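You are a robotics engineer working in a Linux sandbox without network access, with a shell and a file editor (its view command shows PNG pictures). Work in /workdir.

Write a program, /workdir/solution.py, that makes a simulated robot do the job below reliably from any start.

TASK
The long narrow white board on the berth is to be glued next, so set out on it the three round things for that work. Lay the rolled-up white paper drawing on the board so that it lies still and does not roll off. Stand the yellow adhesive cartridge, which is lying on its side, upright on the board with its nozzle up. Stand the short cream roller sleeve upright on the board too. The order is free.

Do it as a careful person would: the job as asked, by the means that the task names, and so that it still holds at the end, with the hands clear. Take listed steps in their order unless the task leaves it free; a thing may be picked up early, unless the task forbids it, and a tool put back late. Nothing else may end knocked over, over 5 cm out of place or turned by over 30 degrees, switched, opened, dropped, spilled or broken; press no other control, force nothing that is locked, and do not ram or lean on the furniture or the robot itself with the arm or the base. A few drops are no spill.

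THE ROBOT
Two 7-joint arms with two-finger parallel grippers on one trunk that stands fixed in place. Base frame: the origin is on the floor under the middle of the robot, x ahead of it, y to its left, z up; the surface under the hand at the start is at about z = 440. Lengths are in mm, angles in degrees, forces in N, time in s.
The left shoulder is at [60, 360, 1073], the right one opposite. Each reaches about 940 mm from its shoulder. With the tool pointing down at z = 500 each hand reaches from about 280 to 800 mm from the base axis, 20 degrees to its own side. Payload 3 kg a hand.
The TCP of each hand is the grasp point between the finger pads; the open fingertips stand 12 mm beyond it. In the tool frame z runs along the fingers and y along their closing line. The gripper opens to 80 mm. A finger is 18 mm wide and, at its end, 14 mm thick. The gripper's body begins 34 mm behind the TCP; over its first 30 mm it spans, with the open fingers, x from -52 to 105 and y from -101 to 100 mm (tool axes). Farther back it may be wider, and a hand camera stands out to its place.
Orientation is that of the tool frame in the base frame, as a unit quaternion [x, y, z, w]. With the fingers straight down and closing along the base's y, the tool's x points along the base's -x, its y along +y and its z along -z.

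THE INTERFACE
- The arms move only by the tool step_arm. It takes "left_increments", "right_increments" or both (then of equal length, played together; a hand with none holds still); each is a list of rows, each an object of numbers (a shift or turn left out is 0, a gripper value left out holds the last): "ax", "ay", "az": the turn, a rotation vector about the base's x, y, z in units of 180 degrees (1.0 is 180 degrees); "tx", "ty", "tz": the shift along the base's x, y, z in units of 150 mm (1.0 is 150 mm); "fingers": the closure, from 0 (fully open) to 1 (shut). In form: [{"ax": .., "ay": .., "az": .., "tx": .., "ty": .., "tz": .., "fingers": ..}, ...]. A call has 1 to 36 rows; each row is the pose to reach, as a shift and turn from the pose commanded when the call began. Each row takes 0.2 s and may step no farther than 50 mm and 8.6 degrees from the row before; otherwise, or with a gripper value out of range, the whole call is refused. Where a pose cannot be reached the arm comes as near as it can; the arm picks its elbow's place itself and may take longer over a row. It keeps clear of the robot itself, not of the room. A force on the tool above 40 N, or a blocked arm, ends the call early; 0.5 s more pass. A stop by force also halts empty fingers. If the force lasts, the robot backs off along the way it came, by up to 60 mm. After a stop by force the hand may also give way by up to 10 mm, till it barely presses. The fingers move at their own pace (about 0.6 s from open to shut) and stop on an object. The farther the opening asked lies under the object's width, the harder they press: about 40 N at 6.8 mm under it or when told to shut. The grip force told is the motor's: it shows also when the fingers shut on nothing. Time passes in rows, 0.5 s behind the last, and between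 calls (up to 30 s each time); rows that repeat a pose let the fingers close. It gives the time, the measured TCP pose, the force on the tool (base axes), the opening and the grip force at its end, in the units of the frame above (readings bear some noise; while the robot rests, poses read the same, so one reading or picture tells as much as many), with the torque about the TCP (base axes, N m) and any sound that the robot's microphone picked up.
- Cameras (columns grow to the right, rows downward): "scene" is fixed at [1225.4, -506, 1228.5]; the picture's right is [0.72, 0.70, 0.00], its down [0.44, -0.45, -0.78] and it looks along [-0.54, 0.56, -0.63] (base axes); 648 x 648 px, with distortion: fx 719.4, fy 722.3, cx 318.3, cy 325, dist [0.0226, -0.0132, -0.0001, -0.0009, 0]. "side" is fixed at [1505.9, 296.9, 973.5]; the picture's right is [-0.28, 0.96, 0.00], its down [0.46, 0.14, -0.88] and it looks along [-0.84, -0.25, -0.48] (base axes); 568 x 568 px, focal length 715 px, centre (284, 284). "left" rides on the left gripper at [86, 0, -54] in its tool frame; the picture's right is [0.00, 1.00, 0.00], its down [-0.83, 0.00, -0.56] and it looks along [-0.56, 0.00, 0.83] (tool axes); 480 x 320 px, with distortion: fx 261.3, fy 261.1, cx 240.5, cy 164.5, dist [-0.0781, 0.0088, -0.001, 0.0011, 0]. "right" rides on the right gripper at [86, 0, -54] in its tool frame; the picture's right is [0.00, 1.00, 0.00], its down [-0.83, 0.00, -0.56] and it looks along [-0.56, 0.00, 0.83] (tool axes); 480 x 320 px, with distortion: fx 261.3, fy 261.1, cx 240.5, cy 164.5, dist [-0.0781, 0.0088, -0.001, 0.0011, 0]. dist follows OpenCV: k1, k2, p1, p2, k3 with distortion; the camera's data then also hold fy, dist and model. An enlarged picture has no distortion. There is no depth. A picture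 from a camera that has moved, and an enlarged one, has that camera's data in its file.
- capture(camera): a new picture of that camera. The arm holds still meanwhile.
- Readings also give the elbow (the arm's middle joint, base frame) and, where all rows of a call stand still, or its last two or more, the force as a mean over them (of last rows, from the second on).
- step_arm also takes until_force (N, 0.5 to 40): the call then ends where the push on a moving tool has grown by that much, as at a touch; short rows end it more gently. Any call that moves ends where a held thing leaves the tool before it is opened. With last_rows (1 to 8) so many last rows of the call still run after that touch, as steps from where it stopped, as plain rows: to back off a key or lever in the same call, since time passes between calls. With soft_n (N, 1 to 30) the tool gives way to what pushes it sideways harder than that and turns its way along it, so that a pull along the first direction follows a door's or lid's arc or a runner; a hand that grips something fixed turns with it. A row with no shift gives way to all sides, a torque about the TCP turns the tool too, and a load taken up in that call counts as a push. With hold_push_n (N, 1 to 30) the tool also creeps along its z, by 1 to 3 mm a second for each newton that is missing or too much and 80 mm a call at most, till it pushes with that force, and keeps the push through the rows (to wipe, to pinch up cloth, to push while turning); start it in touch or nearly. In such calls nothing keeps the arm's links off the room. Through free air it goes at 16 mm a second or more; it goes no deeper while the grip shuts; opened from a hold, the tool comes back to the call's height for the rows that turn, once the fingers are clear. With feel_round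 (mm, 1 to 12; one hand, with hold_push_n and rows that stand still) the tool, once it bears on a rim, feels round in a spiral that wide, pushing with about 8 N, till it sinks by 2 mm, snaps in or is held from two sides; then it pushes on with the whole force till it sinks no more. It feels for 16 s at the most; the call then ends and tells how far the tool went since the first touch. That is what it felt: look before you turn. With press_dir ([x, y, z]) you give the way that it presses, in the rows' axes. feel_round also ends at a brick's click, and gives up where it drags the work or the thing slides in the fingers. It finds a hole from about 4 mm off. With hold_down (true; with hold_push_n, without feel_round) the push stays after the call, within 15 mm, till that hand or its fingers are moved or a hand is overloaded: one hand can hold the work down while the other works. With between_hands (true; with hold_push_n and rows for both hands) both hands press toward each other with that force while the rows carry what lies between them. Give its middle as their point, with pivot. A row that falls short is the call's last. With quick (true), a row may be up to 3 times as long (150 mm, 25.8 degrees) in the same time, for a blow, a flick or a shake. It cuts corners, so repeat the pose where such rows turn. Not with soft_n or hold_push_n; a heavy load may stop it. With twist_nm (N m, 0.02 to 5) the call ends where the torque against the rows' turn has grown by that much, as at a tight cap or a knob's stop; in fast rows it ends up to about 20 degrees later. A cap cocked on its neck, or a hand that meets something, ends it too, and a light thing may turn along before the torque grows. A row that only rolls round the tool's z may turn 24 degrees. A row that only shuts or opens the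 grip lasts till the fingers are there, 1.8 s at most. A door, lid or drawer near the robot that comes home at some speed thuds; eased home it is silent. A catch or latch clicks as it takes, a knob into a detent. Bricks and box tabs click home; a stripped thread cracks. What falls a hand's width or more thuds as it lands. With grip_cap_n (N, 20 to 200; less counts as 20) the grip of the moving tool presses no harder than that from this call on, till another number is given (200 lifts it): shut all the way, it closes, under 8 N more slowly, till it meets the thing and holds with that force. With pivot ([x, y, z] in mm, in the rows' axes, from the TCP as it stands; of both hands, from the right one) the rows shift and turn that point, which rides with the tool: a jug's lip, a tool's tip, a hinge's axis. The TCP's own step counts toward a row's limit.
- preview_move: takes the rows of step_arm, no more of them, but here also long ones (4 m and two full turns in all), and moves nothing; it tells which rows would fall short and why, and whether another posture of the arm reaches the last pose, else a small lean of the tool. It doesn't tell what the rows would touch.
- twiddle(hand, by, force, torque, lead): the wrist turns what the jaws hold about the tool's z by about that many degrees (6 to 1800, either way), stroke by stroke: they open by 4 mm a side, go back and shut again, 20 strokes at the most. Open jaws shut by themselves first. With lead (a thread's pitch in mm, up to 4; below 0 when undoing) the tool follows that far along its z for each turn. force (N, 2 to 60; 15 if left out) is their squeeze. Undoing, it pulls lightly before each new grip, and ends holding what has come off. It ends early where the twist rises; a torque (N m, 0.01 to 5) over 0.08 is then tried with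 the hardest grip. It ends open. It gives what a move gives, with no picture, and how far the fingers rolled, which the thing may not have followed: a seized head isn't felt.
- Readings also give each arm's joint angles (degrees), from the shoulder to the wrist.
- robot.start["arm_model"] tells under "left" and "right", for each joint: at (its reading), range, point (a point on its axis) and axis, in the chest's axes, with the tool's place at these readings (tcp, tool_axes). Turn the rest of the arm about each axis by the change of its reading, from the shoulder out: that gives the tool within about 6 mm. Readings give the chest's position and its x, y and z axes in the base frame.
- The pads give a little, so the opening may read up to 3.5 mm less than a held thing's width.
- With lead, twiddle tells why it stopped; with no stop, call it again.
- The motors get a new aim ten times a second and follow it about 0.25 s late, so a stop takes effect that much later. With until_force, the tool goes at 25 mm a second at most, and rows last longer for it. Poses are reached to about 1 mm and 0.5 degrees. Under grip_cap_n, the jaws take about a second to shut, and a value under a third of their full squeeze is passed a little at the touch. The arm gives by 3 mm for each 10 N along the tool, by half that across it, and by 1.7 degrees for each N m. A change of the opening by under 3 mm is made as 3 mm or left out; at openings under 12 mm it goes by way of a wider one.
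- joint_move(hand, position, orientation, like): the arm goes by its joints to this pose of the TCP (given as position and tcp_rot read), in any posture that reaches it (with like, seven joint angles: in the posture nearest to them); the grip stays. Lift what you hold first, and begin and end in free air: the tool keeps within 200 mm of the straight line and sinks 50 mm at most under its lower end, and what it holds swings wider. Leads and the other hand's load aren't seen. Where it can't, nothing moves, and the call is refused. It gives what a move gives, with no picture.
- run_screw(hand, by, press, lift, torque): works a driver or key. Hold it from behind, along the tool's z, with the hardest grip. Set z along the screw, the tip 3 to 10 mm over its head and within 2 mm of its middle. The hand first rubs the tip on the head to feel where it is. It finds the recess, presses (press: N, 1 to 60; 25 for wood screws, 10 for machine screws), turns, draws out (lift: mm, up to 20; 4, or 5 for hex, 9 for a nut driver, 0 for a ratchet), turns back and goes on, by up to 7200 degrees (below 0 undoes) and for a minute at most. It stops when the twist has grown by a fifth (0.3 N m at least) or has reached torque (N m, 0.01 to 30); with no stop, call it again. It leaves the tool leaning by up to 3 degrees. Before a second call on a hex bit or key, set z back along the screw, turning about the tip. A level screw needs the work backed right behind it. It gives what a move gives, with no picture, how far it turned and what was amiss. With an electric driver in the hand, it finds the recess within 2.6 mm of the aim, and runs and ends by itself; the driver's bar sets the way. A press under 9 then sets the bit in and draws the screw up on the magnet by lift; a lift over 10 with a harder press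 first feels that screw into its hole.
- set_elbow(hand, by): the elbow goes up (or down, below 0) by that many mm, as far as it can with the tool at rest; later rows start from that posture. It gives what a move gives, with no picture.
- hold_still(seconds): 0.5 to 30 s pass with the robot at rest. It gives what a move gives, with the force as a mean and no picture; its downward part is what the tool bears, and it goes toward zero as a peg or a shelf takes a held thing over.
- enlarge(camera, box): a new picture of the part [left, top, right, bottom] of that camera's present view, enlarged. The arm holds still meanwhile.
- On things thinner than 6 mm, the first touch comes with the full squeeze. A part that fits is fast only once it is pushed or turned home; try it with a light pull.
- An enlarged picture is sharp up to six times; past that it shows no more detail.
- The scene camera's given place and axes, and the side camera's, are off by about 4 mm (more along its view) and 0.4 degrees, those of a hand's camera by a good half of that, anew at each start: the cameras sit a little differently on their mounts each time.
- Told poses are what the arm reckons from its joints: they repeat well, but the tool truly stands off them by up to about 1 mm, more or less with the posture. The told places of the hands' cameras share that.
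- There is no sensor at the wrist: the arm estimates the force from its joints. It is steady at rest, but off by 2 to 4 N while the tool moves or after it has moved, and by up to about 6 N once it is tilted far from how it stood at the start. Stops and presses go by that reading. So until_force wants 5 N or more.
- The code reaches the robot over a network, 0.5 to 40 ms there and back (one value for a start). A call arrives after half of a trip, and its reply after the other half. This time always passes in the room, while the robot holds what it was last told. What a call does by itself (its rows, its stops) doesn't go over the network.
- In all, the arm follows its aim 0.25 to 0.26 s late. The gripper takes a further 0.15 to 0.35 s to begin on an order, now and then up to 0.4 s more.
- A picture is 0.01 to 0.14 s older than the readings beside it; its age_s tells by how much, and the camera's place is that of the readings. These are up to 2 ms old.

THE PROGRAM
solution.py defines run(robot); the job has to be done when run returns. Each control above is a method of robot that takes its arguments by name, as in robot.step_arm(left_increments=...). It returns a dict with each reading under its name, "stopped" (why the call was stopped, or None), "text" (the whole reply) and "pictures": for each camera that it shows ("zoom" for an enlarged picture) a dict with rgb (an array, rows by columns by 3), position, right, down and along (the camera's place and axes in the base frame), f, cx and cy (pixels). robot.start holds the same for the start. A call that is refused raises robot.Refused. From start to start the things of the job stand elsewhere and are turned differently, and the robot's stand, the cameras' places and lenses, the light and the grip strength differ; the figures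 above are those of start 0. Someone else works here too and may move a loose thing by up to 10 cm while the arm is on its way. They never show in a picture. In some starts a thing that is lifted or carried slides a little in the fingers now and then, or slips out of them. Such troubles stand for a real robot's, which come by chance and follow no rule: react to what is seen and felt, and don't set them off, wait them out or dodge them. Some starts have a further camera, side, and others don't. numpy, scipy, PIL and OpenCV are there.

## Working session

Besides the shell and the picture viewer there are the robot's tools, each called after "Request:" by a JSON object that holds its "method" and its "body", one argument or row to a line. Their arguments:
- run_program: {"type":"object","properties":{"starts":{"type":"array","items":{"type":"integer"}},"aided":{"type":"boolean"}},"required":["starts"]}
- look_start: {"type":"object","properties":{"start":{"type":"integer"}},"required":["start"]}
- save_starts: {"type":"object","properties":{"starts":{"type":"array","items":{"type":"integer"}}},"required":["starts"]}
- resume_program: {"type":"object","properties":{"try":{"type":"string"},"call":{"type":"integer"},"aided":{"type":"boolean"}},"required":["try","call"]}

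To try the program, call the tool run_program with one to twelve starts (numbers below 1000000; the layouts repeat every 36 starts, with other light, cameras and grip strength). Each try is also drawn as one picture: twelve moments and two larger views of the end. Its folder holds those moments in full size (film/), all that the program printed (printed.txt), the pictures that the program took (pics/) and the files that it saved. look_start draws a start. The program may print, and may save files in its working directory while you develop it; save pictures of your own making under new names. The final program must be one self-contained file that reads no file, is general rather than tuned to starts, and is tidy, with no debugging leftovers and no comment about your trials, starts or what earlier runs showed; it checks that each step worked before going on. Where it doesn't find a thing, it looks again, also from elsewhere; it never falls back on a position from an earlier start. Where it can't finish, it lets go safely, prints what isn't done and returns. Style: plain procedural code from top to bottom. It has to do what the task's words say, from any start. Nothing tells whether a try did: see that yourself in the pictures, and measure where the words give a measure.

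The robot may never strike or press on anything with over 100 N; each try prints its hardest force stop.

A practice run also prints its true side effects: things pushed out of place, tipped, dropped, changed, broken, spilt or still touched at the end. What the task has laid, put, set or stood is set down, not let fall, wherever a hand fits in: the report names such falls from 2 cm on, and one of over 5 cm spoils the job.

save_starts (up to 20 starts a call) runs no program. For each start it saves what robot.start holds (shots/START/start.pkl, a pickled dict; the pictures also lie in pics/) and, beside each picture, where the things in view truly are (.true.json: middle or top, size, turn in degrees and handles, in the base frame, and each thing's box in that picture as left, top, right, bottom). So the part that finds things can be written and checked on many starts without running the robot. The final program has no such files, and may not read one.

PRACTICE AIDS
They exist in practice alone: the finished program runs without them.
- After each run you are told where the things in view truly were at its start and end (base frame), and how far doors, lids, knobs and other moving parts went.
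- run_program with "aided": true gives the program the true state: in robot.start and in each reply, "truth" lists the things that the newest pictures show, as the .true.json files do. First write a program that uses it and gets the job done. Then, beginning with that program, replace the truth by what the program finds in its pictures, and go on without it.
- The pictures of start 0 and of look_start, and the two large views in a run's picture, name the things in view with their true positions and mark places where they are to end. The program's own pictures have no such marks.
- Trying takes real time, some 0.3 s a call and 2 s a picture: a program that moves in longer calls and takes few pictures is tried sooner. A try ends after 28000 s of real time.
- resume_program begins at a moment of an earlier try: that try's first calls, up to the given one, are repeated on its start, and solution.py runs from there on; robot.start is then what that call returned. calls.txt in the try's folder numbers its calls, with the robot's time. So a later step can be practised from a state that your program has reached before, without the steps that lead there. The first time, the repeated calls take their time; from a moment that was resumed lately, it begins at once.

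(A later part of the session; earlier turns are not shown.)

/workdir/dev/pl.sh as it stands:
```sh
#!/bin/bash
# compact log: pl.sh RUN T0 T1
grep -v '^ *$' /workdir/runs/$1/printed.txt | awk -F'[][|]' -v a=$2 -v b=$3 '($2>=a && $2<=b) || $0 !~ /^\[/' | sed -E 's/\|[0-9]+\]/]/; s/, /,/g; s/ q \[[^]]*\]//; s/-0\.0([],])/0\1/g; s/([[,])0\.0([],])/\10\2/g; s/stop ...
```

Request:
{"method": "run_program", "body": {
  "starts": [362,366,371,372,373,374,376,378,380,381,382,384]
}}

```text
start 362: the program ran to its end; ended at 196 s after 89 calls; force stops 0; side effects: none; picture: runs/035_start362/film.png
truly, at the start (base frame, mm): roller sleeve middle [729.0, -204.0, 490.0], turned -19.0 degrees; lining board middle [700.0, 136.0, 473.0], turned -86.0 degrees; rolled joinery drawing middle [476.0, -357.0, 456.0], turned 13.0 degrees; bonding adhesive cartridge middle [538.0, -30.0, 463.0], turned -108.0 degrees; work light cord middle [619.0, 24.0, 796.0]; lining board middle [720.0, 148.0, 451.0], turned -87.0 degrees; brass tee middle [533.0, 339.0, 459.0], turned -95.0 degrees; oak wedge middle [610.0, 340.0, 454.0], turned -103.0 degrees; parts crate middle [480.0, 395.0, 502.0], turned -87.0 degrees; work light plug middle [400.0, -500.0, 482.0], turned 0.0 degrees; oak wedge middle [440.0, 340.0, 454.0], turned -99.0 degrees; brass hinge middle [610.0, 455.0, 447.0], turned -79.0 degrees; door catch middle [525.0, 455.0, 455.0], turned -99.0 degrees; bronze union middle [640.0, 505.0, 469.0], turned -90.0 degrees; brass elbow middle [360.0, 335.0, 460.0], turned -89.0 degrees; deck cleat middle [440.0, 455.0, 460.0], turned -87.0 degrees
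truly, at the end (base frame, mm): roller sleeve middle [370.0, 138.0, 534.0], turned -19.0 degrees; lining board middle [700.0, 136.0, 473.0], turned -86.0 degrees; rolled joinery drawing middle [485.0, 97.0, 500.0], turned -177.0 degrees; bonding adhesive cartridge middle [315.0, 88.0, 600.0], turned 173.0 degrees; work light cord middle [602.0, 28.0, 794.0]

start 366: the program ran to its end; ended at 176 s after 85 calls; force stops 0; side effects: none; picture: runs/035_start366/film.png
truly, at the start (base frame, mm): roller sleeve middle [672.0, -145.0, 490.0], turned 54.0 degrees; lining board middle [650.0, 136.0, 473.0], turned -86.0 degrees; rolled joinery drawing middle [498.0, -216.0, 456.0], turned 74.0 degrees; bonding adhesive cartridge middle [488.0, -30.0, 463.0], turned -108.0 degrees; work light cord middle [579.0, 22.0, 797.0]; oak wedge middle [560.0, 340.0, 454.0], turned -103.0 degrees; brass tee middle [483.0, 339.0, 459.0], turned -95.0 degrees; parts crate middle [430.0, 395.0, 502.0], turned -87.0 degrees; bronze union middle [590.0, 505.0, 469.0], turned -90.0 degrees; brass hinge middle [560.0, 455.0, 447.0], turned -79.0 degrees; lining board middle [670.0, 148.0, 451.0], turned -88.0 degrees; door catch middle [475.0, 455.0, 455.0], turned -99.0 degrees; work light plug middle [350.0, -500.0, 482.0], turned 0.0 degrees; small clamp middle [298.0, -64.0, 449.0], turned -80.0 degrees; oak wedge middle [390.0, 340.0, 454.0], turned -99.0 degrees; deck cleat middle [390.0, 455.0, 460.0], turned -87.0 degrees
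truly, at the end (base frame, mm): roller sleeve middle [335.0, 141.0, 534.0], turned 56.0 degrees; lining board middle [650.0, 136.0, 473.0], turned -86.0 degrees; rolled joinery drawing middle [450.0, 99.0, 500.0], turned 4.0 degrees; bonding adhesive cartridge middle [268.0, 98.0, 600.0], turned -166.0 degrees; work light cord middle [554.0, 26.0, 795.0]

start 371: the program ran to its end; ended at 202 s after 101 calls; force stops 0; side effects: none; picture: runs/035_start371/film.png
truly, at the start (base frame, mm): roller sleeve middle [718.0, -101.0, 490.0], turned 22.0 degrees; lining board middle [700.0, 136.0, 473.0], turned -86.0 degrees; rolled joinery drawing middle [433.0, -281.0, 456.0], turned -71.0 degrees; bonding adhesive cartridge middle [538.0, -30.0, 463.0], turned -108.0 degrees; work light cord middle [627.0, 26.0, 797.0]; oak wedge middle [610.0, 340.0, 454.0], turned -103.0 degrees; brass tee middle [533.0, 339.0, 459.0], turned -95.0 degrees; parts crate middle [480.0, 395.0, 502.0], turned -87.0 degrees; lining board middle [720.0, 148.0, 451.0], turned -88.0 degrees; brass hinge middle [610.0, 455.0, 447.0], turned -79.0 degrees; work light plug middle [400.0, -500.0, 482.0], turned 0.0 degrees; bronze union middle [640.0, 505.0, 469.0], turned -90.0 degrees; door catch middle [525.0, 455.0, 455.0], turned -99.0 degrees; oak wedge middle [440.0, 340.0, 454.0], turned -99.0 degrees; deck cleat middle [440.0, 455.0, 460.0], turned -87.0 degrees; brass elbow middle [360.0, 335.0, 460.0], turned -89.0 degrees
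truly, at the end (base frame, mm): roller sleeve middle [393.0, 138.0, 534.0], turned 61.0 degrees; lining board middle [700.0, 136.0, 473.0], turned -86.0 degrees; rolled joinery drawing middle [506.0, 96.0, 500.0], turned 4.0 degrees; bonding adhesive cartridge middle [328.0, 100.0, 600.0], turned -66.0 degrees; work light cord middle [606.0, 24.0, 795.0]

start 372: the program ran to its end; ended at 183 s after 84 calls; force stops 0; side effects: none; picture: runs/035_start372/film.png
truly, at the start (base frame, mm): roller sleeve middle [677.0, -32.0, 490.0], turned 173.0 degrees; lining board middle [650.0, 136.0, 473.0], turned -86.0 degrees; rolled joinery drawing middle [405.0, -339.0, 456.0], turned -72.0 degrees; bonding adhesive cartridge middle [488.0, -30.0, 463.0], turned -108.0 degrees; work light cord middle [574.0, 21.0, 796.0]; oak wedge middle [560.0, 340.0, 454.0], turned -103.0 degrees; parts crate middle [430.0, 395.0, 502.0], turned -87.0 degrees; brass hinge middle [560.0, 455.0, 447.0], turned -79.0 degrees; bronze union middle [590.0, 505.0, 469.0], turned -90.0 degrees; lining board middle [670.0, 148.0, 451.0], turned -88.0 degrees; door catch middle [475.0, 455.0, 455.0], turned -99.0 degrees; small clamp middle [298.0, -64.0, 449.0], turned -80.0 degrees; work light plug middle [350.0, -500.0, 482.0], turned 0.0 degrees; oak wedge middle [390.0, 340.0, 454.0], turned -99.0 degrees; deck cleat middle [390.0, 455.0, 460.0], turned -87.0 degrees
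truly, at the end (base frame, mm): roller sleeve middle [345.0, 140.0, 534.0], turned 172.0 degrees; lining board middle [650.0, 136.0, 473.0], turned -86.0 degrees; rolled joinery drawing middle [457.0, 92.0, 500.0], turned 4.0 degrees; bonding adhesive cartridge middle [275.0, 97.0, 600.0], turned 175.0 degrees; work light cord middle [556.0, 25.0, 795.0]

start 373: the simulator could not run this start; take another

start 374: the program ran to its end; ended at 190 s after 85 calls; force stops 0; side effects: none; picture: runs/035_start374/film.png
truly, at the start (base frame, mm): roller sleeve middle [711.0, -65.0, 490.0], turned -164.0 degrees; lining board middle [700.0, 186.0, 473.0], turned -86.0 degrees; rolled joinery drawing middle [540.0, -162.0, 456.0], turned 55.0 degrees; bonding adhesive cartridge middle [538.0, 20.0, 463.0], turned -108.0 degrees; work light cord middle [611.0, 81.0, 795.0]; lining board middle [720.0, 198.0, 451.0], turned -87.0 degrees; brass tee middle [533.0, 389.0, 459.0], turned -95.0 degrees; oak wedge middle [610.0, 390.0, 454.0], turned -103.0 degrees; parts crate middle [480.0, 445.0, 502.0], turned -87.0 degrees; oak wedge middle [440.0, 390.0, 454.0], turned -99.0 degrees; brass hinge middle [610.0, 505.0, 447.0], turned -79.0 degrees; door catch middle [525.0, 505.0, 455.0], turned -99.0 degrees; small clamp middle [348.0, -14.0, 449.0], turned -80.0 degrees; work light plug middle [400.0, -450.0, 482.0], turned 0.0 degrees; brass elbow middle [360.0, 385.0, 460.0], turned -89.0 degrees; bronze union middle [640.0, 555.0, 469.0], turned -90.0 degrees
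truly, at the end (base frame, mm): roller sleeve middle [384.0, 188.0, 534.0], turned -163.0 degrees; lining board middle [700.0, 186.0, 473.0], turned -86.0 degrees; rolled joinery drawing middle [500.0, 144.0, 500.0], turned 4.0 degrees; bonding adhesive cartridge middle [320.0, 146.0, 600.0], turned 175.0 degrees; work light cord middle [601.0, 79.0, 794.0]

start 376: the program ran to its end; ended at 187 s after 86 calls; force stops 0; side effects: none; picture: runs/035_start376/film.png
truly, at the start (base frame, mm): roller sleeve middle [676.0, -106.0, 490.0], turned -27.0 degrees; lining board middle [650.0, 186.0, 473.0], turned -86.0 degrees; rolled joinery drawing middle [364.0, -238.0, 456.0], turned -11.0 degrees; bonding adhesive cartridge middle [488.0, 20.0, 463.0], turned -108.0 degrees; work light cord middle [561.0, 74.0, 795.0]; brass tee middle [483.0, 389.0, 459.0], turned -95.0 degrees; lining board middle [670.0, 198.0, 451.0], turned -88.0 degrees; dust cloth middle [750.0, -501.0, 441.0], its own corners [[616.0, -297.0, 441.0], [578.0, -658.0, 441.0], [876.0, -698.0, 441.0], [913.0, -337.0, 442.0]], 100% lying open; oak wedge middle [560.0, 390.0, 454.0], turned -103.0 degrees; parts crate middle [430.0, 445.0, 502.0], turned -87.0 degrees; work light plug middle [350.0, -450.0, 482.0], turned 0.0 degrees; oak wedge middle [390.0, 390.0, 454.0], turned -99.0 degrees; brass hinge middle [560.0, 505.0, 447.0], turned -79.0 degrees; door catch middle [475.0, 505.0, 455.0], turned -99.0 degrees; brass elbow middle [310.0, 385.0, 460.0], turned -89.0 degrees; bronze union middle [590.0, 555.0, 469.0], turned -90.0 degrees
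truly, at the end (base frame, mm): roller sleeve middle [332.0, 189.0, 534.0], turned -27.0 degrees; lining board middle [650.0, 186.0, 473.0], turned -86.0 degrees; rolled joinery drawing middle [457.0, 144.0, 500.0], turned 4.0 degrees; bonding adhesive cartridge middle [267.0, 139.0, 600.0], turned -155.0 degrees; work light cord middle [556.0, 74.0, 795.0]

start 378: the program ran to its end; ended at 187 s after 86 calls; force stops 0; side effects: none; picture: runs/035_start378/film.png
truly, at the start (base frame, mm): roller sleeve middle [731.0, -47.0, 490.0], turned 75.0 degrees; lining board middle [700.0, 136.0, 473.0], turned -86.0 degrees; rolled joinery drawing middle [513.0, -347.0, 466.0], turned -75.0 degrees; bonding adhesive cartridge middle [538.0, -30.0, 463.0], turned -108.0 degrees; work light cord middle [613.0, 45.0, 797.0]; oak wedge middle [610.0, 340.0, 454.0], turned -103.0 degrees; brass tee middle [533.0, 339.0, 459.0], turned -95.0 degrees; lining board middle [720.0, 148.0, 451.0], turned -87.0 degrees; parts crate middle [480.0, 395.0, 502.0], turned -87.0 degrees; brass hinge middle [610.0, 455.0, 447.0], turned -79.0 degrees; door catch middle [525.0, 455.0, 455.0], turned -99.0 degrees; bronze union middle [640.0, 505.0, 469.0], turned -90.0 degrees; deck cleat middle [440.0, 455.0, 460.0], turned -87.0 degrees; brass hinge middle [355.0, 455.0, 447.0], turned -102.0 degrees; trim batten middle [262.0, 180.0, 449.0], turned -90.0 degrees
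truly, at the end (base frame, mm): roller sleeve middle [375.0, 141.0, 534.0], turned 106.0 degrees; lining board middle [700.0, 136.0, 473.0], turned -86.0 degrees; rolled joinery drawing middle [491.0, 97.0, 500.0], turned 4.0 degrees; bonding adhesive cartridge middle [317.0, 92.0, 600.0], turned 175.0 degrees; work light cord middle [594.0, 62.0, 796.0]

start 380: the program ran to its end; ended at 264 s after 135 calls; force stops 0; side effects: work light cord was pushed out of place; picture: runs/035_start380/film.png
truly, at the start (base frame, mm): roller sleeve middle [684.0, -74.0, 490.0], turned -109.0 degrees; lining board middle [650.0, 136.0, 473.0], turned -86.0 degrees; rolled joinery drawing middle [507.0, -267.0, 467.0], turned 156.0 degrees; bonding adhesive cartridge middle [488.0, -30.0, 463.0], turned -108.0 degrees; work light cord middle [590.0, 23.0, 800.0]; oak wedge middle [560.0, 340.0, 454.0], turned -103.0 degrees; brass tee middle [483.0, 339.0, 459.0], turned -95.0 degrees; lining board middle [670.0, 148.0, 451.0], turned -88.0 degrees; brass hinge middle [560.0, 455.0, 447.0], turned -79.0 degrees; parts crate middle [430.0, 395.0, 502.0], turned -87.0 degrees; bronze union middle [590.0, 505.0, 469.0], turned -90.0 degrees; door catch middle [475.0, 455.0, 455.0], turned -99.0 degrees; oak wedge middle [390.0, 340.0, 454.0], turned -99.0 degrees; deck cleat middle [390.0, 455.0, 460.0], turned -87.0 degrees; brass elbow middle [310.0, 335.0, 460.0], turned -89.0 degrees; drawing sheet middle [900.0, -90.0, 440.0], its own corners [[818.0, 72.0, 440.0], [720.0, -113.0, 440.0], [982.0, -253.0, 440.0], [1080.0, -67.0, 440.0]], 100% lying open
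truly, at the end (base frame, mm): roller sleeve middle [325.0, 140.0, 534.0], turned -109.0 degrees; lining board middle [650.0, 136.0, 473.0], turned -86.0 degrees; rolled joinery drawing middle [425.0, 103.0, 500.0], turned 0.0 degrees; bonding adhesive cartridge middle [269.0, 90.0, 600.0], turned -134.0 degrees; work light cord middle [523.0, 62.0, 795.0]

start 381: the program ran to its end; ended at 241 s after 111 calls; force stops 0; side effects: none; picture: runs/035_start381/film.png
truly, at the start (base frame, mm): roller sleeve middle [703.0, -234.0, 490.0], turned -10.0 degrees; lining board middle [650.0, 186.0, 473.0], turned -86.0 degrees; rolled joinery drawing middle [311.0, -231.0, 456.0], turned 31.0 degrees; bonding adhesive cartridge middle [488.0, 20.0, 463.0], turned -108.0 degrees; work light cord middle [577.0, 90.0, 796.0]; lining board middle [670.0, 198.0, 451.0], turned -87.0 degrees; oak wedge middle [560.0, 390.0, 454.0], turned -103.0 degrees; brass tee middle [483.0, 389.0, 459.0], turned -95.0 degrees; parts crate middle [430.0, 445.0, 502.0], turned -87.0 degrees; brass hinge middle [560.0, 505.0, 447.0], turned -79.0 degrees; oak wedge middle [390.0, 390.0, 454.0], turned -99.0 degrees; bronze union middle [590.0, 555.0, 469.0], turned -90.0 degrees; door catch middle [475.0, 505.0, 455.0], turned -99.0 degrees; deck cleat middle [390.0, 505.0, 460.0], turned -87.0 degrees; brass elbow middle [310.0, 385.0, 460.0], turned -89.0 degrees
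truly, at the end (base frame, mm): roller sleeve middle [329.0, 189.0, 534.0], turned 92.0 degrees; lining board middle [650.0, 186.0, 473.0], turned -86.0 degrees; rolled joinery drawing middle [451.0, 145.0, 500.0], turned 4.0 degrees; bonding adhesive cartridge middle [267.0, 139.0, 600.0], turned -156.0 degrees; work light cord middle [548.0, 87.0, 793.0]

start 382: the program ran to its end; ended at 175 s after 86 calls; force stops 0; side effects: none; picture: runs/035_start382/film.png
truly, at the start (base frame, mm): roller sleeve middle [688.0, -156.0, 490.0], turned -129.0 degrees; lining board middle [650.0, 136.0, 473.0], turned -86.0 degrees; rolled joinery drawing middle [430.0, -292.0, 456.0], turned 123.0 degrees; bonding adhesive cartridge middle [488.0, -30.0, 463.0], turned -108.0 degrees; work light cord middle [585.0, 27.0, 798.0]; oak wedge middle [560.0, 340.0, 454.0], turned -103.0 degrees; brass tee middle [483.0, 339.0, 459.0], turned -95.0 degrees; lining board middle [670.0, 148.0, 451.0], turned -88.0 degrees; parts crate middle [430.0, 395.0, 502.0], turned -87.0 degrees; brass hinge middle [560.0, 455.0, 447.0], turned -79.0 degrees; bronze union middle [590.0, 505.0, 469.0], turned -90.0 degrees; door catch middle [475.0, 455.0, 455.0], turned -99.0 degrees; oak wedge middle [390.0, 340.0, 454.0], turned -99.0 degrees; deck cleat middle [390.0, 455.0, 460.0], turned -87.0 degrees; brass elbow middle [310.0, 335.0, 460.0], turned -89.0 degrees; drawing sheet middle [900.0, -90.0, 440.0], its own corners [[818.0, 72.0, 440.0], [720.0, -113.0, 440.0], [982.0, -253.0, 440.0], [1080.0, -67.0, 440.0]], 100% lying open
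truly, at the end (base frame, mm): roller sleeve middle [348.0, 142.0, 534.0], turned -126.0 degrees; lining board middle [650.0, 136.0, 473.0], turned -86.0 degrees; rolled joinery drawing middle [456.0, 96.0, 500.0], turned -176.0 degrees; bonding adhesive cartridge middle [277.0, 97.0, 600.0], turned 171.0 degrees; work light cord middle [555.0, 26.0, 795.0]

start 384: the program ran to its end; ended at 186 s after 85 calls; force stops 0; side effects: none; picture: runs/035_start384/film.png
truly, at the start (base frame, mm): roller sleeve middle [688.0, -53.0, 490.0], turned 138.0 degrees; lining board middle [650.0, 86.0, 473.0], turned -86.0 degrees; rolled joinery drawing middle [416.0, -403.0, 456.0], turned -74.0 degrees; bonding adhesive cartridge middle [488.0, -80.0, 463.0], turned -108.0 degrees; work light cord middle [574.0, -26.0, 796.0]; oak wedge middle [560.0, 290.0, 454.0], turned -103.0 degrees; parts crate middle [430.0, 345.0, 502.0], turned -87.0 degrees; brass hinge middle [560.0, 405.0, 447.0], turned -79.0 degrees; bronze union middle [590.0, 455.0, 469.0], turned -90.0 degrees; small clamp middle [298.0, -114.0, 449.0], turned -80.0 degrees; lining board middle [670.0, 98.0, 451.0], turned -87.0 degrees; door catch middle [475.0, 405.0, 455.0], turned -99.0 degrees; oak wedge middle [390.0, 290.0, 454.0], turned -99.0 degrees; deck cleat middle [390.0, 405.0, 460.0], turned -87.0 degrees; work light plug middle [350.0, -550.0, 482.0], turned 0.0 degrees; brass hinge middle [305.0, 405.0, 447.0], turned -102.0 degrees
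truly, at the end (base frame, mm): roller sleeve middle [335.0, 91.0, 534.0], turned 138.0 degrees; lining board middle [650.0, 86.0, 473.0], turned -86.0 degrees; rolled joinery drawing middle [453.0, 46.0, 500.0], turned 4.0 degrees; bonding adhesive cartridge middle [265.0, 46.0, 600.0], turned -174.0 degrees; work light cord middle [556.0, -25.0, 795.0]
```

```bash
cd /workdir; dev/pl.sh 035_start380 125 270 150 | grep -v "loc slee\|loc cart" | head -120
```

```text
[129] send r 21 [270,96,665] z [-0.5,0.9,0] e1 w 46.4 g 25 F [-2,-1,-3] 
[129] hold [27] m0.67 [-23.8,0,2.2] ang 92.9
[132] send r 5 [267,95,638] z [-0.5,0.9,0] e1 w 46.4 g 26 F [0,0,-2] 
[134] send r 12 [267,96,626] z [-0.5,0.9,-0.1] e16 w 46.4 g 25 F [0,0,-2] STOP7: force
[135] send r 7 [268,96,626] z [-0.5,0.9,-0.1] e16 w 46.4 g 25 F [0,0,-2] STOP2: force
[135] hold [30] m0.67 [-24.0,0,1.4] ang 92.2
[136] send r 3 [268,96,626] z [-0.5,0.9,-0.1] e1 w 52.4 g 0 F [1,0,2] 
[138] send r 3 [268,96,626] z [-0.5,0.9,-0.1] e0 w 69.5 g 0 F [1,0,2] 
[139] send r 6 [303,35,629] z [-0.5,0.9,-0.1] e1 w 69.5 g 0 F [-2,-2,2] 
[141] loc roll v31 _ [511,-263,470] ax[-0.87,0.47,-0.13] m0.75 
[141] route r [420,-140,950] cost 0.33 top 950
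[150] send r 16 [419,-140,951] z [-0.2,0,-1.0] e1 w 69.5 g 0 F [-1,-2,-2] 
[150] grasps roll [('r',2.78,[20,0,2],[0.1,-0.1,-1.0],[0.9,-0.5,0.1]),('r',3.04,[0,0,2],[0,0,-1.0],[-0.9,0.5,0])]
[150] route r [478,-246,598] cost 0.31 top 951
[158] send r 22 [479,-244,597] z [0.1,-0.1,-1.0] e2 w 54.4 g 0 F [0,0,0] 
[158] loc roll v35 _ [506,-262,460] ax[-0.89,0.46,-0.04] m0.59 
[160] send r 7 [486,-252,521] z [0,0,-1.0] e1 w 54.4 g 0 F [0,-1,-2] 
[160] loc roll v36 _ [497,-259,459] ax[-0.87,0.49,-0.03] m0.37 
[164] send r 13 [480,-250,460] z [0,0,-1.0] e1 w 54.4 g 0 F [1,-1,-2] 
[166] send r 3 [480,-250,460] z [0,0,-1.0] e0 w 31.0 g 18 F [1,-1,-2] 
[170] send r 23 [491,-238,496] z [-0.1,0.1,-1.0] e96 w 31.0 g 18 F [0,-2,-2] 
[171] shed True [557,-292,460] [0.46,0.89,0]
[171] placings [(2.77,-216,[0,0,-1.0],[-1.0,-0.1,0]),(7.4,-206,[0,-0.2,-1.0],[1.0,0.1,0])]
[171] route r [458,100,542] cost 0.69 top 623
[178] send r 14 [510,-29,618] z [0.3,0.2,-0.9] e1 w 30.4 g 16 F [3,0,1] 
[181] send r 14 [457,99,542] z [0,0.0,-1.0] e1 w 30.4 g 16 F [0,-2,1] 
[183] send r 3 [458,100,520] z [0,0.0,-1.0] e1 w 30.4 g 16 F [0,-4,-1] 
[185] send r 13 [458,99,500] z [0,0,-1.0] e12 w 30.4 g 16 F [1,-3,0] STOP10: force
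[187] send r 3 [458,100,500] z [0,0,-1.0] e1 w 37.4 g 0 F [2,-2,-2] 
[188] send r 3 [458,100,500] z [0,0,-1.0] e0 w 54.5 g 0 F [2,-2,-2] 
[190] send r 6 [458,100,570] z [0,0,-1.0] e0 w 54.5 g 0 F [1,-1,-2] 
[192] loc roll v39 _ [399,-55,459] ax[0.97,-0.25,0.03] m0.68 
[192] route r [420,-140,950] cost 0.89 top 950
[200] send r 15 [420,-141,950] z [-0.2,0,-1.0] e1 w 54.5 g 0 F [0,-1,-1] 
[200] grasps roll [('l',2.61,[20,0,5],[-0.1,0,-1.0],[-1.0,0.2,0.1]),('r',2.75,[20,0,2],[0,0,-1.0],[1.0,-0.2,0])]
[200] route l [437,-65,591] cost 0.39 top 1000
[209] send l 18 [437,-65,591] z [-0.1,0,-1.0] e0 w 54.0 g 0 F [1,1,1] 
[209] loc roll v43 _ [395,-76,456] ax[0.98,-0.19,0] m0.52 
[211] send l 7 [425,-81,517] z [-0.2,0,-1.0] e0 w 54.0 g 0 F [0,0,0] 
[211] loc roll v44 _ [395,-76,456] ax[0.96,-0.27,0] m0.42 
[214] send l 14 [420,-83,489] z [-0.2,0,-1.0] e31 w 54.0 g 0 F [-1,1,1] STOP9: force
[214] send l 7 [420,-84,488] z [-0.2,0,-1.0] e31 w 54.0 g 1 F [0,1,1] STOP2: force
[216] send l 7 [432,-87,566] z [-0.2,0,-1.0] e1 w 54.0 g 0 F [1,0,1] 
[218] loc roll v45 _ [399,-53,464] ax[0.95,-0.3,-0.08] m0.62 
[218] grasps roll [('l',2.24,[40,0,2],[-0.1,0,-1.0],[-1.0,0.3,0.1]),('r',2.52,[20,0,2],[-0.1,0,-1.0],[1.0,-0.3,-0.1])]
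[218] route l [446,-68,593] cost 0.03 top 593
[228] send l 2 [447,-68,593] z [-0.1,0,-1.0] e1 w 54.0 g 0 F [0,0,-1] 
[228] loc roll v49 _ [397,-57,456] ax[0.97,-0.25,0] m0.52 
[230] send l 7 [435,-67,519] z [0,0,-1.0] e1 w 54.0 g 0 F [-1,0,1] 
[230] loc roll v50 _ [404,-56,460] ax[0.96,-0.29,-0.03] m0.50 
[233] send l 13 [443,-68,459] z [0,0,-1.0] e1 w 54.0 g 0 F [0,0,0] 
[235] send l 3 [442,-68,460] z [0,0,-1.0] e1 w 30.4 g 17 F [0,1,0] 
[237] send l 6 [443,-68,500] z [0,0,-1.0] e0 w 30.4 g 17 F [0,0,-1] 
[237] placings [(2.08,-216,[0,0,-1.0],[-1.0,-0.1,0]),(5.8,-206,[0,-0.2,-1.0],[1.0,0.1,0])]
[237] route l [478,101,542] cost 0.22 top 542
[240] send l 10 [477,101,542] z [0,0,-1.0] e1 w 30.4 g 17 F [-1,1,0] 
[242] send l 4 [479,102,520] z [0,0.0,-1.0] e1 w 30.4 g 18 F [-1,1,1] 
[245] send l 13 [478,101,504] z [0,0,-1.0] e17 w 30.2 g 17 F [0,0,0] STOP9: force
[246] send l 7 [478,101,504] z [0,0,-1.0] e16 w 30.2 g 18 F [2,1,2] STOP2: force
[247] send l 3 [478,102,504] z [0,0,-1.0] e1 w 37.3 g 0 F [2,0,0] 
[249] send l 3 [478,102,504] z [0,0,-1.0] e0 w 54.4 g 0 F [2,0,0] 
[250] send l 6 [477,102,574] z [0,0,-1.0] e1 w 54.4 g 0 F [0,0,-1] 
[252] loc roll v53 _ [426,103,500] ax[1.0,-0.03,0] m0.65 
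[252] route l [370,330,1000] cost 0.33 top 1000
[261] send l 16 [370,329,999] z [-0.2,0,-1.0] e1 w 54.4 g 0 F [0,0,0] 
[263] loc roll v57 _ [425,103,500] ax[1.0,0,0] m0.56 
All three are set out.
```

View /workdir/runs/035_start380/film.png

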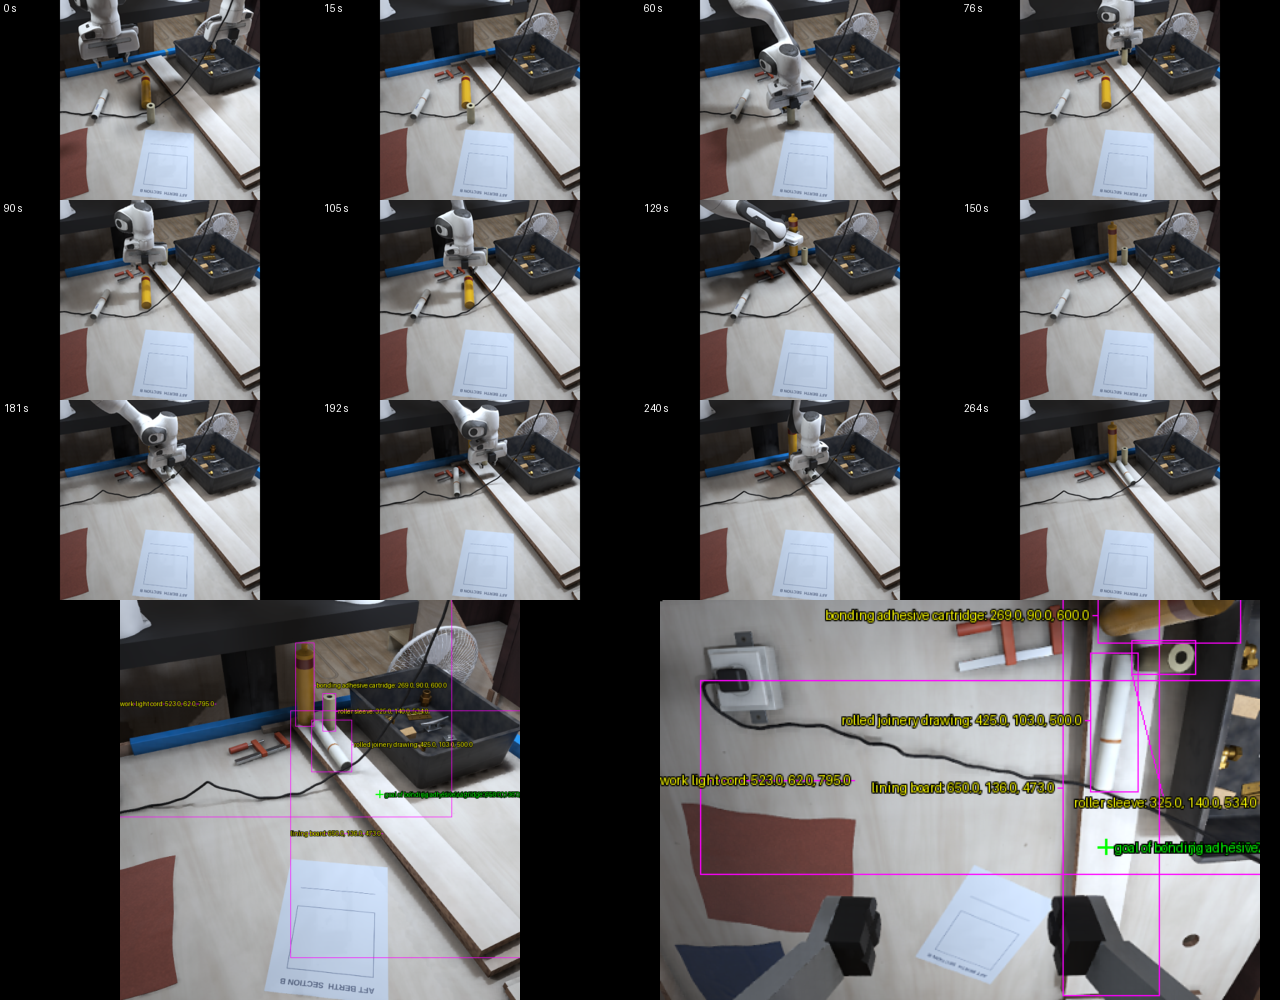

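```bash
cd /workdir; grep "^\[170" runs/035_start380/printed.txt | cut -c1-400; grep "^\[166" runs/035_start380/printed.txt | cut -c1-400; ls runs/035_start380; grep -n "170\.\|169\.\|166\." runs/035_start380/calls.txt | cut -c1-600; cat dev/hook.py | head -80
```

```text
[170|473]  send r 23 [491, -238, 496] z [-0.1, 0.1, -1.0] e96 q [13, 88, -6, 68, -154, -33, 28] w 31.0 g 18 F [0, -2, -2] 
[166|454]  send r 3 [480, -250, 460] z [0.0, -0.0, -1.0] e0 q [27, 87, -22, 86, -104, -22, -19] w 31.0 g 18 F [1, -1, -2] 
calls.txt
film
film.png
log.pkl
pics
printed.txt
solution.py
79:79 166.1 s step_arm
80:80 169.8 s step_arm


# ======================= development hook (not part of the final program)
import pickle as _pk, time as _tm
_LOG = dict(views=[], events=[])
_T0 = _tm.time(); _LAST = []
def _r(x, n=0):
    return np.round(np.asarray(x, float), n).tolist() if n else np.round(np.asarray(x, float)).astype(int).tolist()
def _ps(p):
    if not p: return str(p)
    return f"{p['name']}{'^' if p.get('standing') else '_'} {_r(p['centre'])} ax{_r(p['axis'],2)} m{p.get('match',0):.2f}"
def _say(job, *a):
    print(f"[{job['reading']['t']:.0f}|{_tm.time()-_T0:.0f}]", *a)
def _wrap(name, after):
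    f = globals()[name]
    def g(*a, **k):
        r = f(*a, **k); after(r, *a, **k); return r
    globals()[name] = g
def _mv(v, job, camera, picture):
    v['id'] = len(_LOG['views']); _LAST[:] = [v]
    rd = {k: x for k, x in job['reading'].items() if k not in ('pictures', 'text', 'truth')}
    _LOG['views'].append(dict(camera=camera, picture=dict(picture), reading=rd, held=job['held'], shifts=dict(job['camera shifts']), truth=job.get('truth')))
def _ids(views): return [v['id'] for v in views]
def _ev(kind, job, **k):
    _LOG['events'].append(dict(kind=kind, t=job['reading']['t'], board=job.get('board'), things=dict(job['things']), held=job['held'], cord=job.get('cord'), **k))
def _loc(r, job, name, views):
    _say(job, 'locate', name, _ids(views), _ps(r), '' if r or name not in job['things'] else 'LOST' if job['things'][name]['lost'] else 'kept'); _ev('locate', job, name=name, views=_ids(views), result=r)
def _stock(r, job, views):
    _say(job, 'stock', r, _ps(job.get('board')))
def _room(r, job, views):
    _say(job, 'cord', _r(job['cord'][[0, 97, 157]]) if len(job['cord']) else None, {k: _r(v) for k, v in job['camera shifts'].items()}); _ev('stock', job, views=_ids(views))
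def _fh(r, job, hand):
    if job['held']['name'] != 'cartridge': return
    _c, _a = held_pose(job, hand); r = held_match(_LAST[0], _c[None], _a[None], 1.0)[0]
    views = [dict(id=len(_LOG['views']) - 1)]
    h = job['held']; _say(job, 'hold', _ids(views), f'm{r:.2f}', _r(h['centre'], 1), 'ang %.1f' % np.degrees(np.arctan2(h['axis'][0], h['axis'][2]))); _ev('hold', job, hand=hand, views=_ids(views))
def _send(r, job, hand, places, frames, opening=None, **o):
    d = job['reading']; p, F = pose_of(job, hand)
    _say(job, ' send', hand[0], len(places), _r(p), 'z', _r(F[:, 2], 1), 'e%.0f' % np.linalg.norm(p - places[-1]), 'q', _r(d[hand + '_joint angles']), 'w', d[hand + '_gripper_width'], 'g', round(d[hand + '_grip_force']), 'F', _r(d[hand + '_contact_force']), (d['stopped'] or '')[:90], *[(k, v) for k, v in d.items() if ('sound' in k or 'heard' in k) and v])
def _gs(r, job, name):
    _say(job, 'grasps', name, [(g['hand'][0], float(round(g['cost'], 2)), _r(g['hold']['centre']), _r(g['frame'][:, 2], 1), _r(g['frame'][:, 0], 1)) for g in r[:2]])
def _pl(r, job, hand):
    _say(job, 'placings', [(float(round(g['cost'], 2)), _r(on_board(job['board'], g['centre'])[0]), _r(g['frame'][:, 2], 1), _r(g['frame'][:, 0], 1)) for g in r[:2]])
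def _rt(r, job, goal):
    hand, place = goal['hand'], goal['place'] + goal['hover']
    _say(job, ' route', hand[0], _r(place), 'cost %.2f' % r[2], 'top', _r(r[0][:, 2].max()))
for _n, _f in (('shed_cord', lambda r, job, *a: _say(job, 'shed', r, _r(a[1]), _r(a[2], 2))), ('nudge', lambda r, job, *a: _say(job, 'nudged')), ('locate_board', lambda r, job, *a: r and _say(job, 'BOARD', _ps(job['board']))), ('make_view', _mv), ('locate', _loc), ('take_stock', _stock), ('map_room', _room), ('fit_hold', _fh), ('send', _send), ('choose_grasps', _gs), ('choose_placings', _pl), ('plan_route', _rt)):
    _wrap(_n, _f)
_run = run
def run(robot):
    import traceback
    _LOG['start'] = {k: v for k, v in robot.start.items() if k != 'pictures'}
    try:
        _run(robot)
    except Exception:
        traceback.print_exc(file=__import__('sys').stdout)
    finally:
        for v in _LOG['views']:
            v['picture']['rgb'] = cv2.imencode('.png', np.ascontiguousarray(v['picture']['rgb']))[1]
        _pk.dump(_LOG, open('log.pkl', 'wb'))
        print(' ' * 3000)
```

```bash
cd /workdir; cp solution.py /tmp/sol_dev.py; cat > solution.py <<'E'
import numpy as np
def run(robot):
    print(robot.start['text'][:1500])
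    print(robot.start['stopped'])
    print(np.round(robot.start['arm_model']['right']['range']).tolist() if 'arm_model' in robot.start else None)
E
dev/pl.sh 035_start380 0 130 170 | grep "send r" | tail -32 | cut -c1-60; grep "send r" runs/035_start380/printed.txt | sed -E 's/.*\[([0-9]+)\|.* q (\[[^]]*\]).*/\1 \2/' | tr '\n' ';' | cut -c1-2500
```

```text
[5] send r 10 [420,-120,820] z [-0.3,0,-0.9] e1 w 79.9 g 0 F
[14] send r 5 [421,-140,949] z [-0.2,0,-1.0] e1 w 79.9 g 0 F
[24] send r 7 [525,-101,760] z [0,0.0,-1.0] e0 w 79.9 g 0 F 
[55] send r 7 [682,-73,652] z [0,0,-1.0] e0 w 58.0 g 0 F [0,
[57] send r 6 [683,-74,583] z [0,0.0,-1.0] e1 w 58.0 g 0 F [
[60] send r 13 [683,-74,522] z [0,0,-1.0] e0 w 58.0 g 0 F [0
[62] send r 3 [683,-74,522] z [0,0.0,-1.0] e0 w 22.5 g 16 F 
[64] send r 6 [683,-74,562] z [0,0,-1.0] e1 w 22.0 g 15 F [0
[71] send r 21 [325,141,607] z [0,0,-1.0] e1 w 22.0 g 15 F [
[72] send r 3 [324,140,590] z [0,0.0,-1.0] e1 w 22.0 g 15 F 
[75] send r 16 [324,140,566] z [0,0.0,-1.0] e14 w 22.0 g 15 
[76] send r 3 [324,140,566] z [0,0,-1.0] e0 w 41.0 g 0 F [-1
[78] send r 3 [324,140,566] z [0,0,-1.0] e0 w 58.0 g 0 F [-1
[80] send r 6 [324,141,636] z [0,0,-1.0] e1 w 58.0 g 0 F [1,
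[90] send r 8 [474,-24,595] z [0,0,-1.0] e1 w 68.9 g 0 F [0,
[92] send r 6 [473,-24,526] z [0,0,-1.0] e0 w 68.9 g 0 F [2,
[95] send r 13 [473,-25,466] z [0,0,-1.0] e1 w 68.9 g 0 F [1
[97] send r 3 [472,-25,466] z [0,0,-1.0] e0 w 46.3 g 26 F [1
[99] send r 6 [473,-24,500] z [0,0,-1.0] e6 w 0.0 g 20 F [0,
[101] send r 3 [473,-24,500] z [0,0,-1.0] e0 w 68.8 g 0 F [0
[103] send r 6 [474,-25,571] z [0,0,-1.0] e1 w 68.8 g 0 F [-
[113] send r 2 [470,-8,596] z [0,0,-1.0] e0 w 68.8 g 0 F [1,
[115] send r 6 [468,-6,526] z [0,0,-1.0] e1 w 68.8 g 0 F [0,
[119] send r 13 [471,-9,465] z [0,0,-1.0] e1 w 68.8 g 0 F [2
[120] send r 3 [471,-9,465] z [0,0,-1.0] e0 w 46.8 g 26 F [3
[122] send r 6 [470,-9,506] z [0,0,-1.0] e1 w 46.8 g 26 F [1
[129] send r 21 [270,96,665] z [-0.5,0.9,0] e1 w 46.4 g 25 F
5 [22, 17, 8, 138, 11, 44, 21];14 [21, -5, 8, 143, 8, 54, 24];24 [25, 31, 4, 129, -5, 20, 33];55 [22, 64, 3, 83, -5, 34, 28];57 [22, 75, 3, 74, -5, 31, 27];60 [23, 87, 2, 60, -4, 33, 27];62 [23, 87, 2, 60, -4, 33, 27];64 [23, 79, 2, 70, -4, 31, 27];71 [63, 58, 0, 109, 2, 13, 61];72 [63, 61, 0, 107, 2, 12, 61];75 [63, 65, 0, 104, 2, 11, 61];76 [63, 65, 0, 104, 2, 12, 61];78 [63, 65, 0, 104, 2, 12, 61];80 [63, 54, -1, 112, 2, 15, 61];90 [41, 58, -1, 114, 6, 8, 53];92 [41, 70, -1, 105, 6, 6, 53];95 [40, 80, 0, 95, 6, 6, 52];97 [40, 80, 0, 95, 6, 6, 52];99 [40, 74, 0, 101, 6, 5, 52];101 [40, 74, 0, 101, 6, 5, 52];103 [41, 62, -1, 111, 6, 7, 52];113 [43, 58, -1, 113, 7, 9, 53];115 [42, 70, -1, 103, 7, 7, 53];119 [42, 80, -1, 92, 7, 7, 53];120 [42, 80, -1, 93, 7, 7, 53];122 [43, 73, -1, 100, 7, 7, 53];129 [-10, 86, 44, 116, 58, 43, 9];132 [-8, 88, 42, 113, 58, 42, 9];134 [-5, 87, 40, 111, 60, 44, 7];135 [-5, 87, 40, 111, 60, 44, 7];136 [-5, 87, 40, 111, 60, 44, 7];138 [-5, 87, 40, 111, 60, 44, 7];139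 [-10, 82, 35, 114, 56, 50, 9];150 [-1, -7, 31, 143, 11, 54, 22];158 [17, 56, -10, 117, -105, -3, -34];160 [31, 77, -26, 99, -99, -24, -27];164 [27, 87, -22, 86, -104, -22, -19];166 [27, 87, -22, 86, -104, -22, -19];170 [13, 88, -6, 68, -154, -33, 28];178 [1, 65, 26, 105, -126, 15, 56];181 [9, 88, 42, 84, -81, 43, 85];183 [14, 88, 37, 81, -76, 38, 82];185 [17, 90, 34, 77, -72, 35, 81];187 [17, 90, 34, 77, -71, 36, 80];188 [17, 90, 34, 77, -71, 36, 80];190 [14, 79, 35, 89, -70, 37, 83];200 [-67, 40, 98, 141, -37, 63, 59];
```

Request:
{"method": "resume_program", "body": {
  "try": "035_start380",
  "call": 80
}}

```text
start 380: the program ran to its end; ended at 170 s after 0 calls; force stops 0; side effects: plan joinery is still touched; picture: runs/036_start380/film.png
truly, at the start (base frame, mm): roller sleeve middle [684.0, -74.0, 490.0], turned -109.0 degrees; lining board middle [650.0, 136.0, 473.0], turned -86.0 degrees; rolled joinery drawing middle [507.0, -267.0, 467.0], turned 156.0 degrees; bonding adhesive cartridge middle [488.0, -30.0, 463.0], turned -108.0 degrees; work light cord middle [590.0, 23.0, 800.0]; oak wedge middle [560.0, 340.0, 454.0], turned -103.0 degrees; brass tee middle [483.0, 339.0, 459.0], turned -95.0 degrees; lining board middle [670.0, 148.0, 451.0], turned -88.0 degrees; brass hinge middle [560.0, 455.0, 447.0], turned -79.0 degrees; parts crate middle [430.0, 395.0, 502.0], turned -87.0 degrees; bronze union middle [590.0, 505.0, 469.0], turned -90.0 degrees; door catch middle [475.0, 455.0, 455.0], turned -99.0 degrees; oak wedge middle [390.0, 340.0, 454.0], turned -99.0 degrees; deck cleat middle [390.0, 455.0, 460.0], turned -87.0 degrees; brass elbow middle [310.0, 335.0, 460.0], turned -89.0 degrees;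 drawing sheet middle [900.0, -90.0, 440.0], its own corners [[818.0, 72.0, 440.0], [720.0, -113.0, 440.0], [982.0, -253.0, 440.0], [1080.0, -67.0, 440.0]], 100% lying open
truly, at the end (base frame, mm): roller sleeve middle [325.0, 140.0, 534.0], turned -109.0 degrees; lining board middle [650.0, 136.0, 473.0], turned -86.0 degrees; rolled joinery drawing middle [517.0, -259.0, 498.0], turned 141.0 degrees; bonding adhesive cartridge middle [269.0, 90.0, 600.0], turned -134.0 degrees; small clamp middle [298.0, -64.0, 449.0], turned -80.0 degrees; work light plug middle [350.0, -500.0, 482.0], turned 0.0 degrees; work light cord middle [558.0, 24.0, 798.0]; dust cloth middle [750.0, -551.0, 441.0], its own corners [[616.0, -347.0, 441.0], [578.0, -708.0, 441.0], [876.0, -748.0, 441.0], [913.0, -387.0, 442.0]], 100% lying open; lining board middle [670.0, 148.0, 451.0], turned -88.0 degrees; drawing sheet middle [900.0, -90.0, 440.0], its own corners [[818.0, 72.0, 440.0], [720.0, -113.0, 440.0], [982.0, -253.0, 440.0], [1080.0, -67.0, 440.0]], 100% lying open
t: 169.8
left_position: [370.4, 329.7, 999.5]
left_tcp_rot: [0.003, 0.994, -0.001, -0.106]
left_contact_force: [0.2, 0.2, -0.3]
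left_wrist_torque: [-0.12, -0.03, -0.11]
left_gripper_width: 79.9
left_grip_force: 0.1
left_joint angles: [5.8, -29.9, -0.8, 157.3, 0.7, 64.7, 4.3]
left_elbow: [-24.8, 370.0, 1388.0]
right_position: [490.9, -237.5, 495.5]
right_tcp_rot: [0.938, -0.335, -0.084, -0.033]
right_contact_force: [-0.1, -2.0, -1.9]
right_wrist_torque: [0.11, -0.05, 0.01]
right_gripper_width: 31.0
right_grip_force: 17.6
right_joint angles: [12.8, 88.0, -5.7, 68.2, -153.6, -33.0, 28.2]
right_elbow: [373.0, -297.0, 1001.9]
right hand out of reach, approached as far as the arm can: row 5 (row 5: joint 6 at its end (1 is at the shoulder); short by 4.0 mm and 2.0 degrees)
right joints allow a turn about the tool's z of: [90.0, -240.0]
chest position: [0.1, 0.0, 1072.9]
chest axes: [[1.0, 0.0, 0.0], [0.0, 1.0, 0.0], [0.0, 0.0, 1.0]]
None
[[-164.0, 164.0], [-99.0, 99.0], [-164.0, 164.0], [6.0, 174.0], [-164.0, 164.0], [-33.0, 179.0], [-209.0, 119.0]]
```

```bash
cd /workdir; cp /tmp/sol_dev.py solution.py; ls dev; cat dev/t_route.py; cat dev/mockall.sh; wc -l dev/mock*.py; python3 - <<'E'
import re,glob
for f in sorted(glob.glob('runs/03[1-5]_*/printed.txt')):
    qs=[(m.group(1),m.group(2),eval(m.group(3))) for m in re.finditer(r'\[(\d+)\|\d+\]  send (\w) .* q (\[[^]]*\])',open(f).read())]
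    fl=[(t,h,q[4],q[5]) for t,h,q in qs if q[5]<-8 or abs(q[4])>100]
    big=[m.group(0) for m in re.finditer(r'\[(\d+)\|\d+\]  send \w \d+ \[[^]]*\] z \[[^]]*\] e(\d+) q [^\n]*\] $',open(f).read(),re.M) if int(m.group(2))>6]
    print(f[5:-12], len(fl), fl[:1], fl[-1:], [b[:12] for b in big])
E
```

```text
base_exp.py
cam.py
data.py
draw.py
edit.py
exp1.py
exp2.py
exp3.py
exp4.py
exp5.py
exp6.py
exp_head.py
film.py
holdset.py
hook.py
kin_test.py
lg.py
mkresume.py
mkshed.py
mock.py
mockall.sh
mode_survey.py
pl.sh
sheets.py
summ.py
t_board.py
t_break.py
t_c1.py
t_c17.py
t_c2.py
t_c3.py
t_c4.py
t_caps.py
t_caps2.py
t_caps3.py
t_cart.py
t_caught.py
t_clue.py
t_col.py
t_cord.py
t_cord2.py
t_cr2.py
t_crop.py
t_gap.py
t_hold.py
t_hold2.py
t_lay.py
t_line.py
t_nud.py
t_pros.py
t_r9.py
t_rail.py
t_room.py
t_route.py
t_see.py
t_skew.py
t_spots.py
t_spots2.py
t_survey.py
t_trail.py
t_wall.py
import sys; sys.path.insert(0,'/workdir/dev')
import mock; from mock import *
class Stop(Exception): pass
o=G['plan_route']
def pr(job,goal):
    r=o(job,goal); h=goal['hand']; q=joints_of(job,h); e=reach(job['arms'][h],q,(goal['place']+goal['hover'])[None],goal['frame'][None])
    print(h[0],job['held'] and job['held']['name'],'q',np.round(np.degrees(q)).astype(int).tolist(),'->',np.round(np.degrees(e[0][0])).astype(int).tolist(),f'{e[1][0]:.1f} r{r[2]:.1f}','z',np.round(goal['frame'][:,2],1).tolist())
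    if r[2]>8:
        n[0]+=1
        if n[0]>2: raise Stop
    return r
G['plan_route']=pr
for s in sys.argv[1:]:
    n=[0]
    try: trial(int(s))
    except Stop: pass
#!/bin/bash
cd /workdir; m=$1; shift
a=(); b=(); i=0; for s in "$@"; do if ((i++%2)); then b+=($s); else a+=($s); fi; done
python3 dev/mock.py $m ${a[@]} > out/m1.txt 2>&1 & python3 dev/mock.py $m ${b[@]} > out/m2.txt 2>&1; wait; cat out/m1.txt out/m2.txt | sort -n
76 dev/mock.py
031_start161 3 [('76', 'l', -26, -10)] [('79', 'l', -26, -10)] []
031_start162 6 [('60', 'r', -20, -14)] [('69', 'r', -18, -17)] []
031_start164 7 [('126', 'r', -18, -13)] [('145', 'r', -12, -16)] []
031_start180 0 [] [] []
031_start195 0 [] [] []
032_start148 0 [] [] []
032_start152 5 [('116', 'r', 101, 51)] [('123', 'r', 102, 54)] []
032_start153 21 [('54', 'r', 0, -10)] [('230', 'r', 114, 60)] []
032_start167 0 [] [] ['[215|641]  s']
032_start197 4 [('82', 'l', -33, -10)] [('88', 'l', -32, -10)] []
032_start209 0 [] [] []
032_start231 0 [] [] []
033_start184 6 [('97', 'r', 12, -9)] [('169', 'r', -12, -12)] []
033_start188 9 [('136', 'r', 114, 62)] [('174', 'r', -81, -12)] []
033_start203 0 [] [] []
033_start216 2 [('161', 'r', -32, -9)] [('164', 'r', -32, -9)] []
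033_start233 0 [] [] []
033_start267 0 [] [] []
034_start145 10 [('58', 'r', 14, -12)] [('167', 'r', 106, 63)] []
034_start147 5 [('53', 'r', 30, -18)] [('63', 'r', 26, -23)] []
034_start149 4 [('131', 'r', -50, -18)] [('138', 'r', -44, -23)] []
034_start151 6 [('114', 'r', 112, 57)] [('123', 'r', 107, 70)] []
034_start154 14 [('58', 'r', -12, -10)] [('184', 'r', 106, 61)] []
034_start163 11 [('61', 'r', -7, -12)] [('216', 'r', 12, -9)] []
035_start362 9 [('112', 'r', 101, 47)] [('151', 'r', -63, -18)] []
035_start366 0 [] [] []
035_start371 19 [('56', 'r', 27, -14)] [('186', 'r', 107, 70)] []
035_start372 10 [('57', 'r', 24, -21)] [('164', 'r', 106, 63)] []
035_start374 0 [] [] []
035_start376 5 [('56', 'r', 5, -21)] [('66', 'r', 6, -21)] []
035_start378 11 [('69', 'r', -19, -15)] [('147', 'r', 11, -19)] []
035_start380 6 [('158', 'r', -105, -3)] [('178', 'r', -126, 15)] ['[170|473]  s']
035_start381 9 [('58', 'r', -7, -12)] [('94', 'r', 0, -17)] []
035_start382 12 [('52', 'r', 23, -15)] [('160', 'r', 101, 65)] []
035_start384 7 [('22', 'r', -11, -21)] [('144', 'r', 4, -10)] []
```

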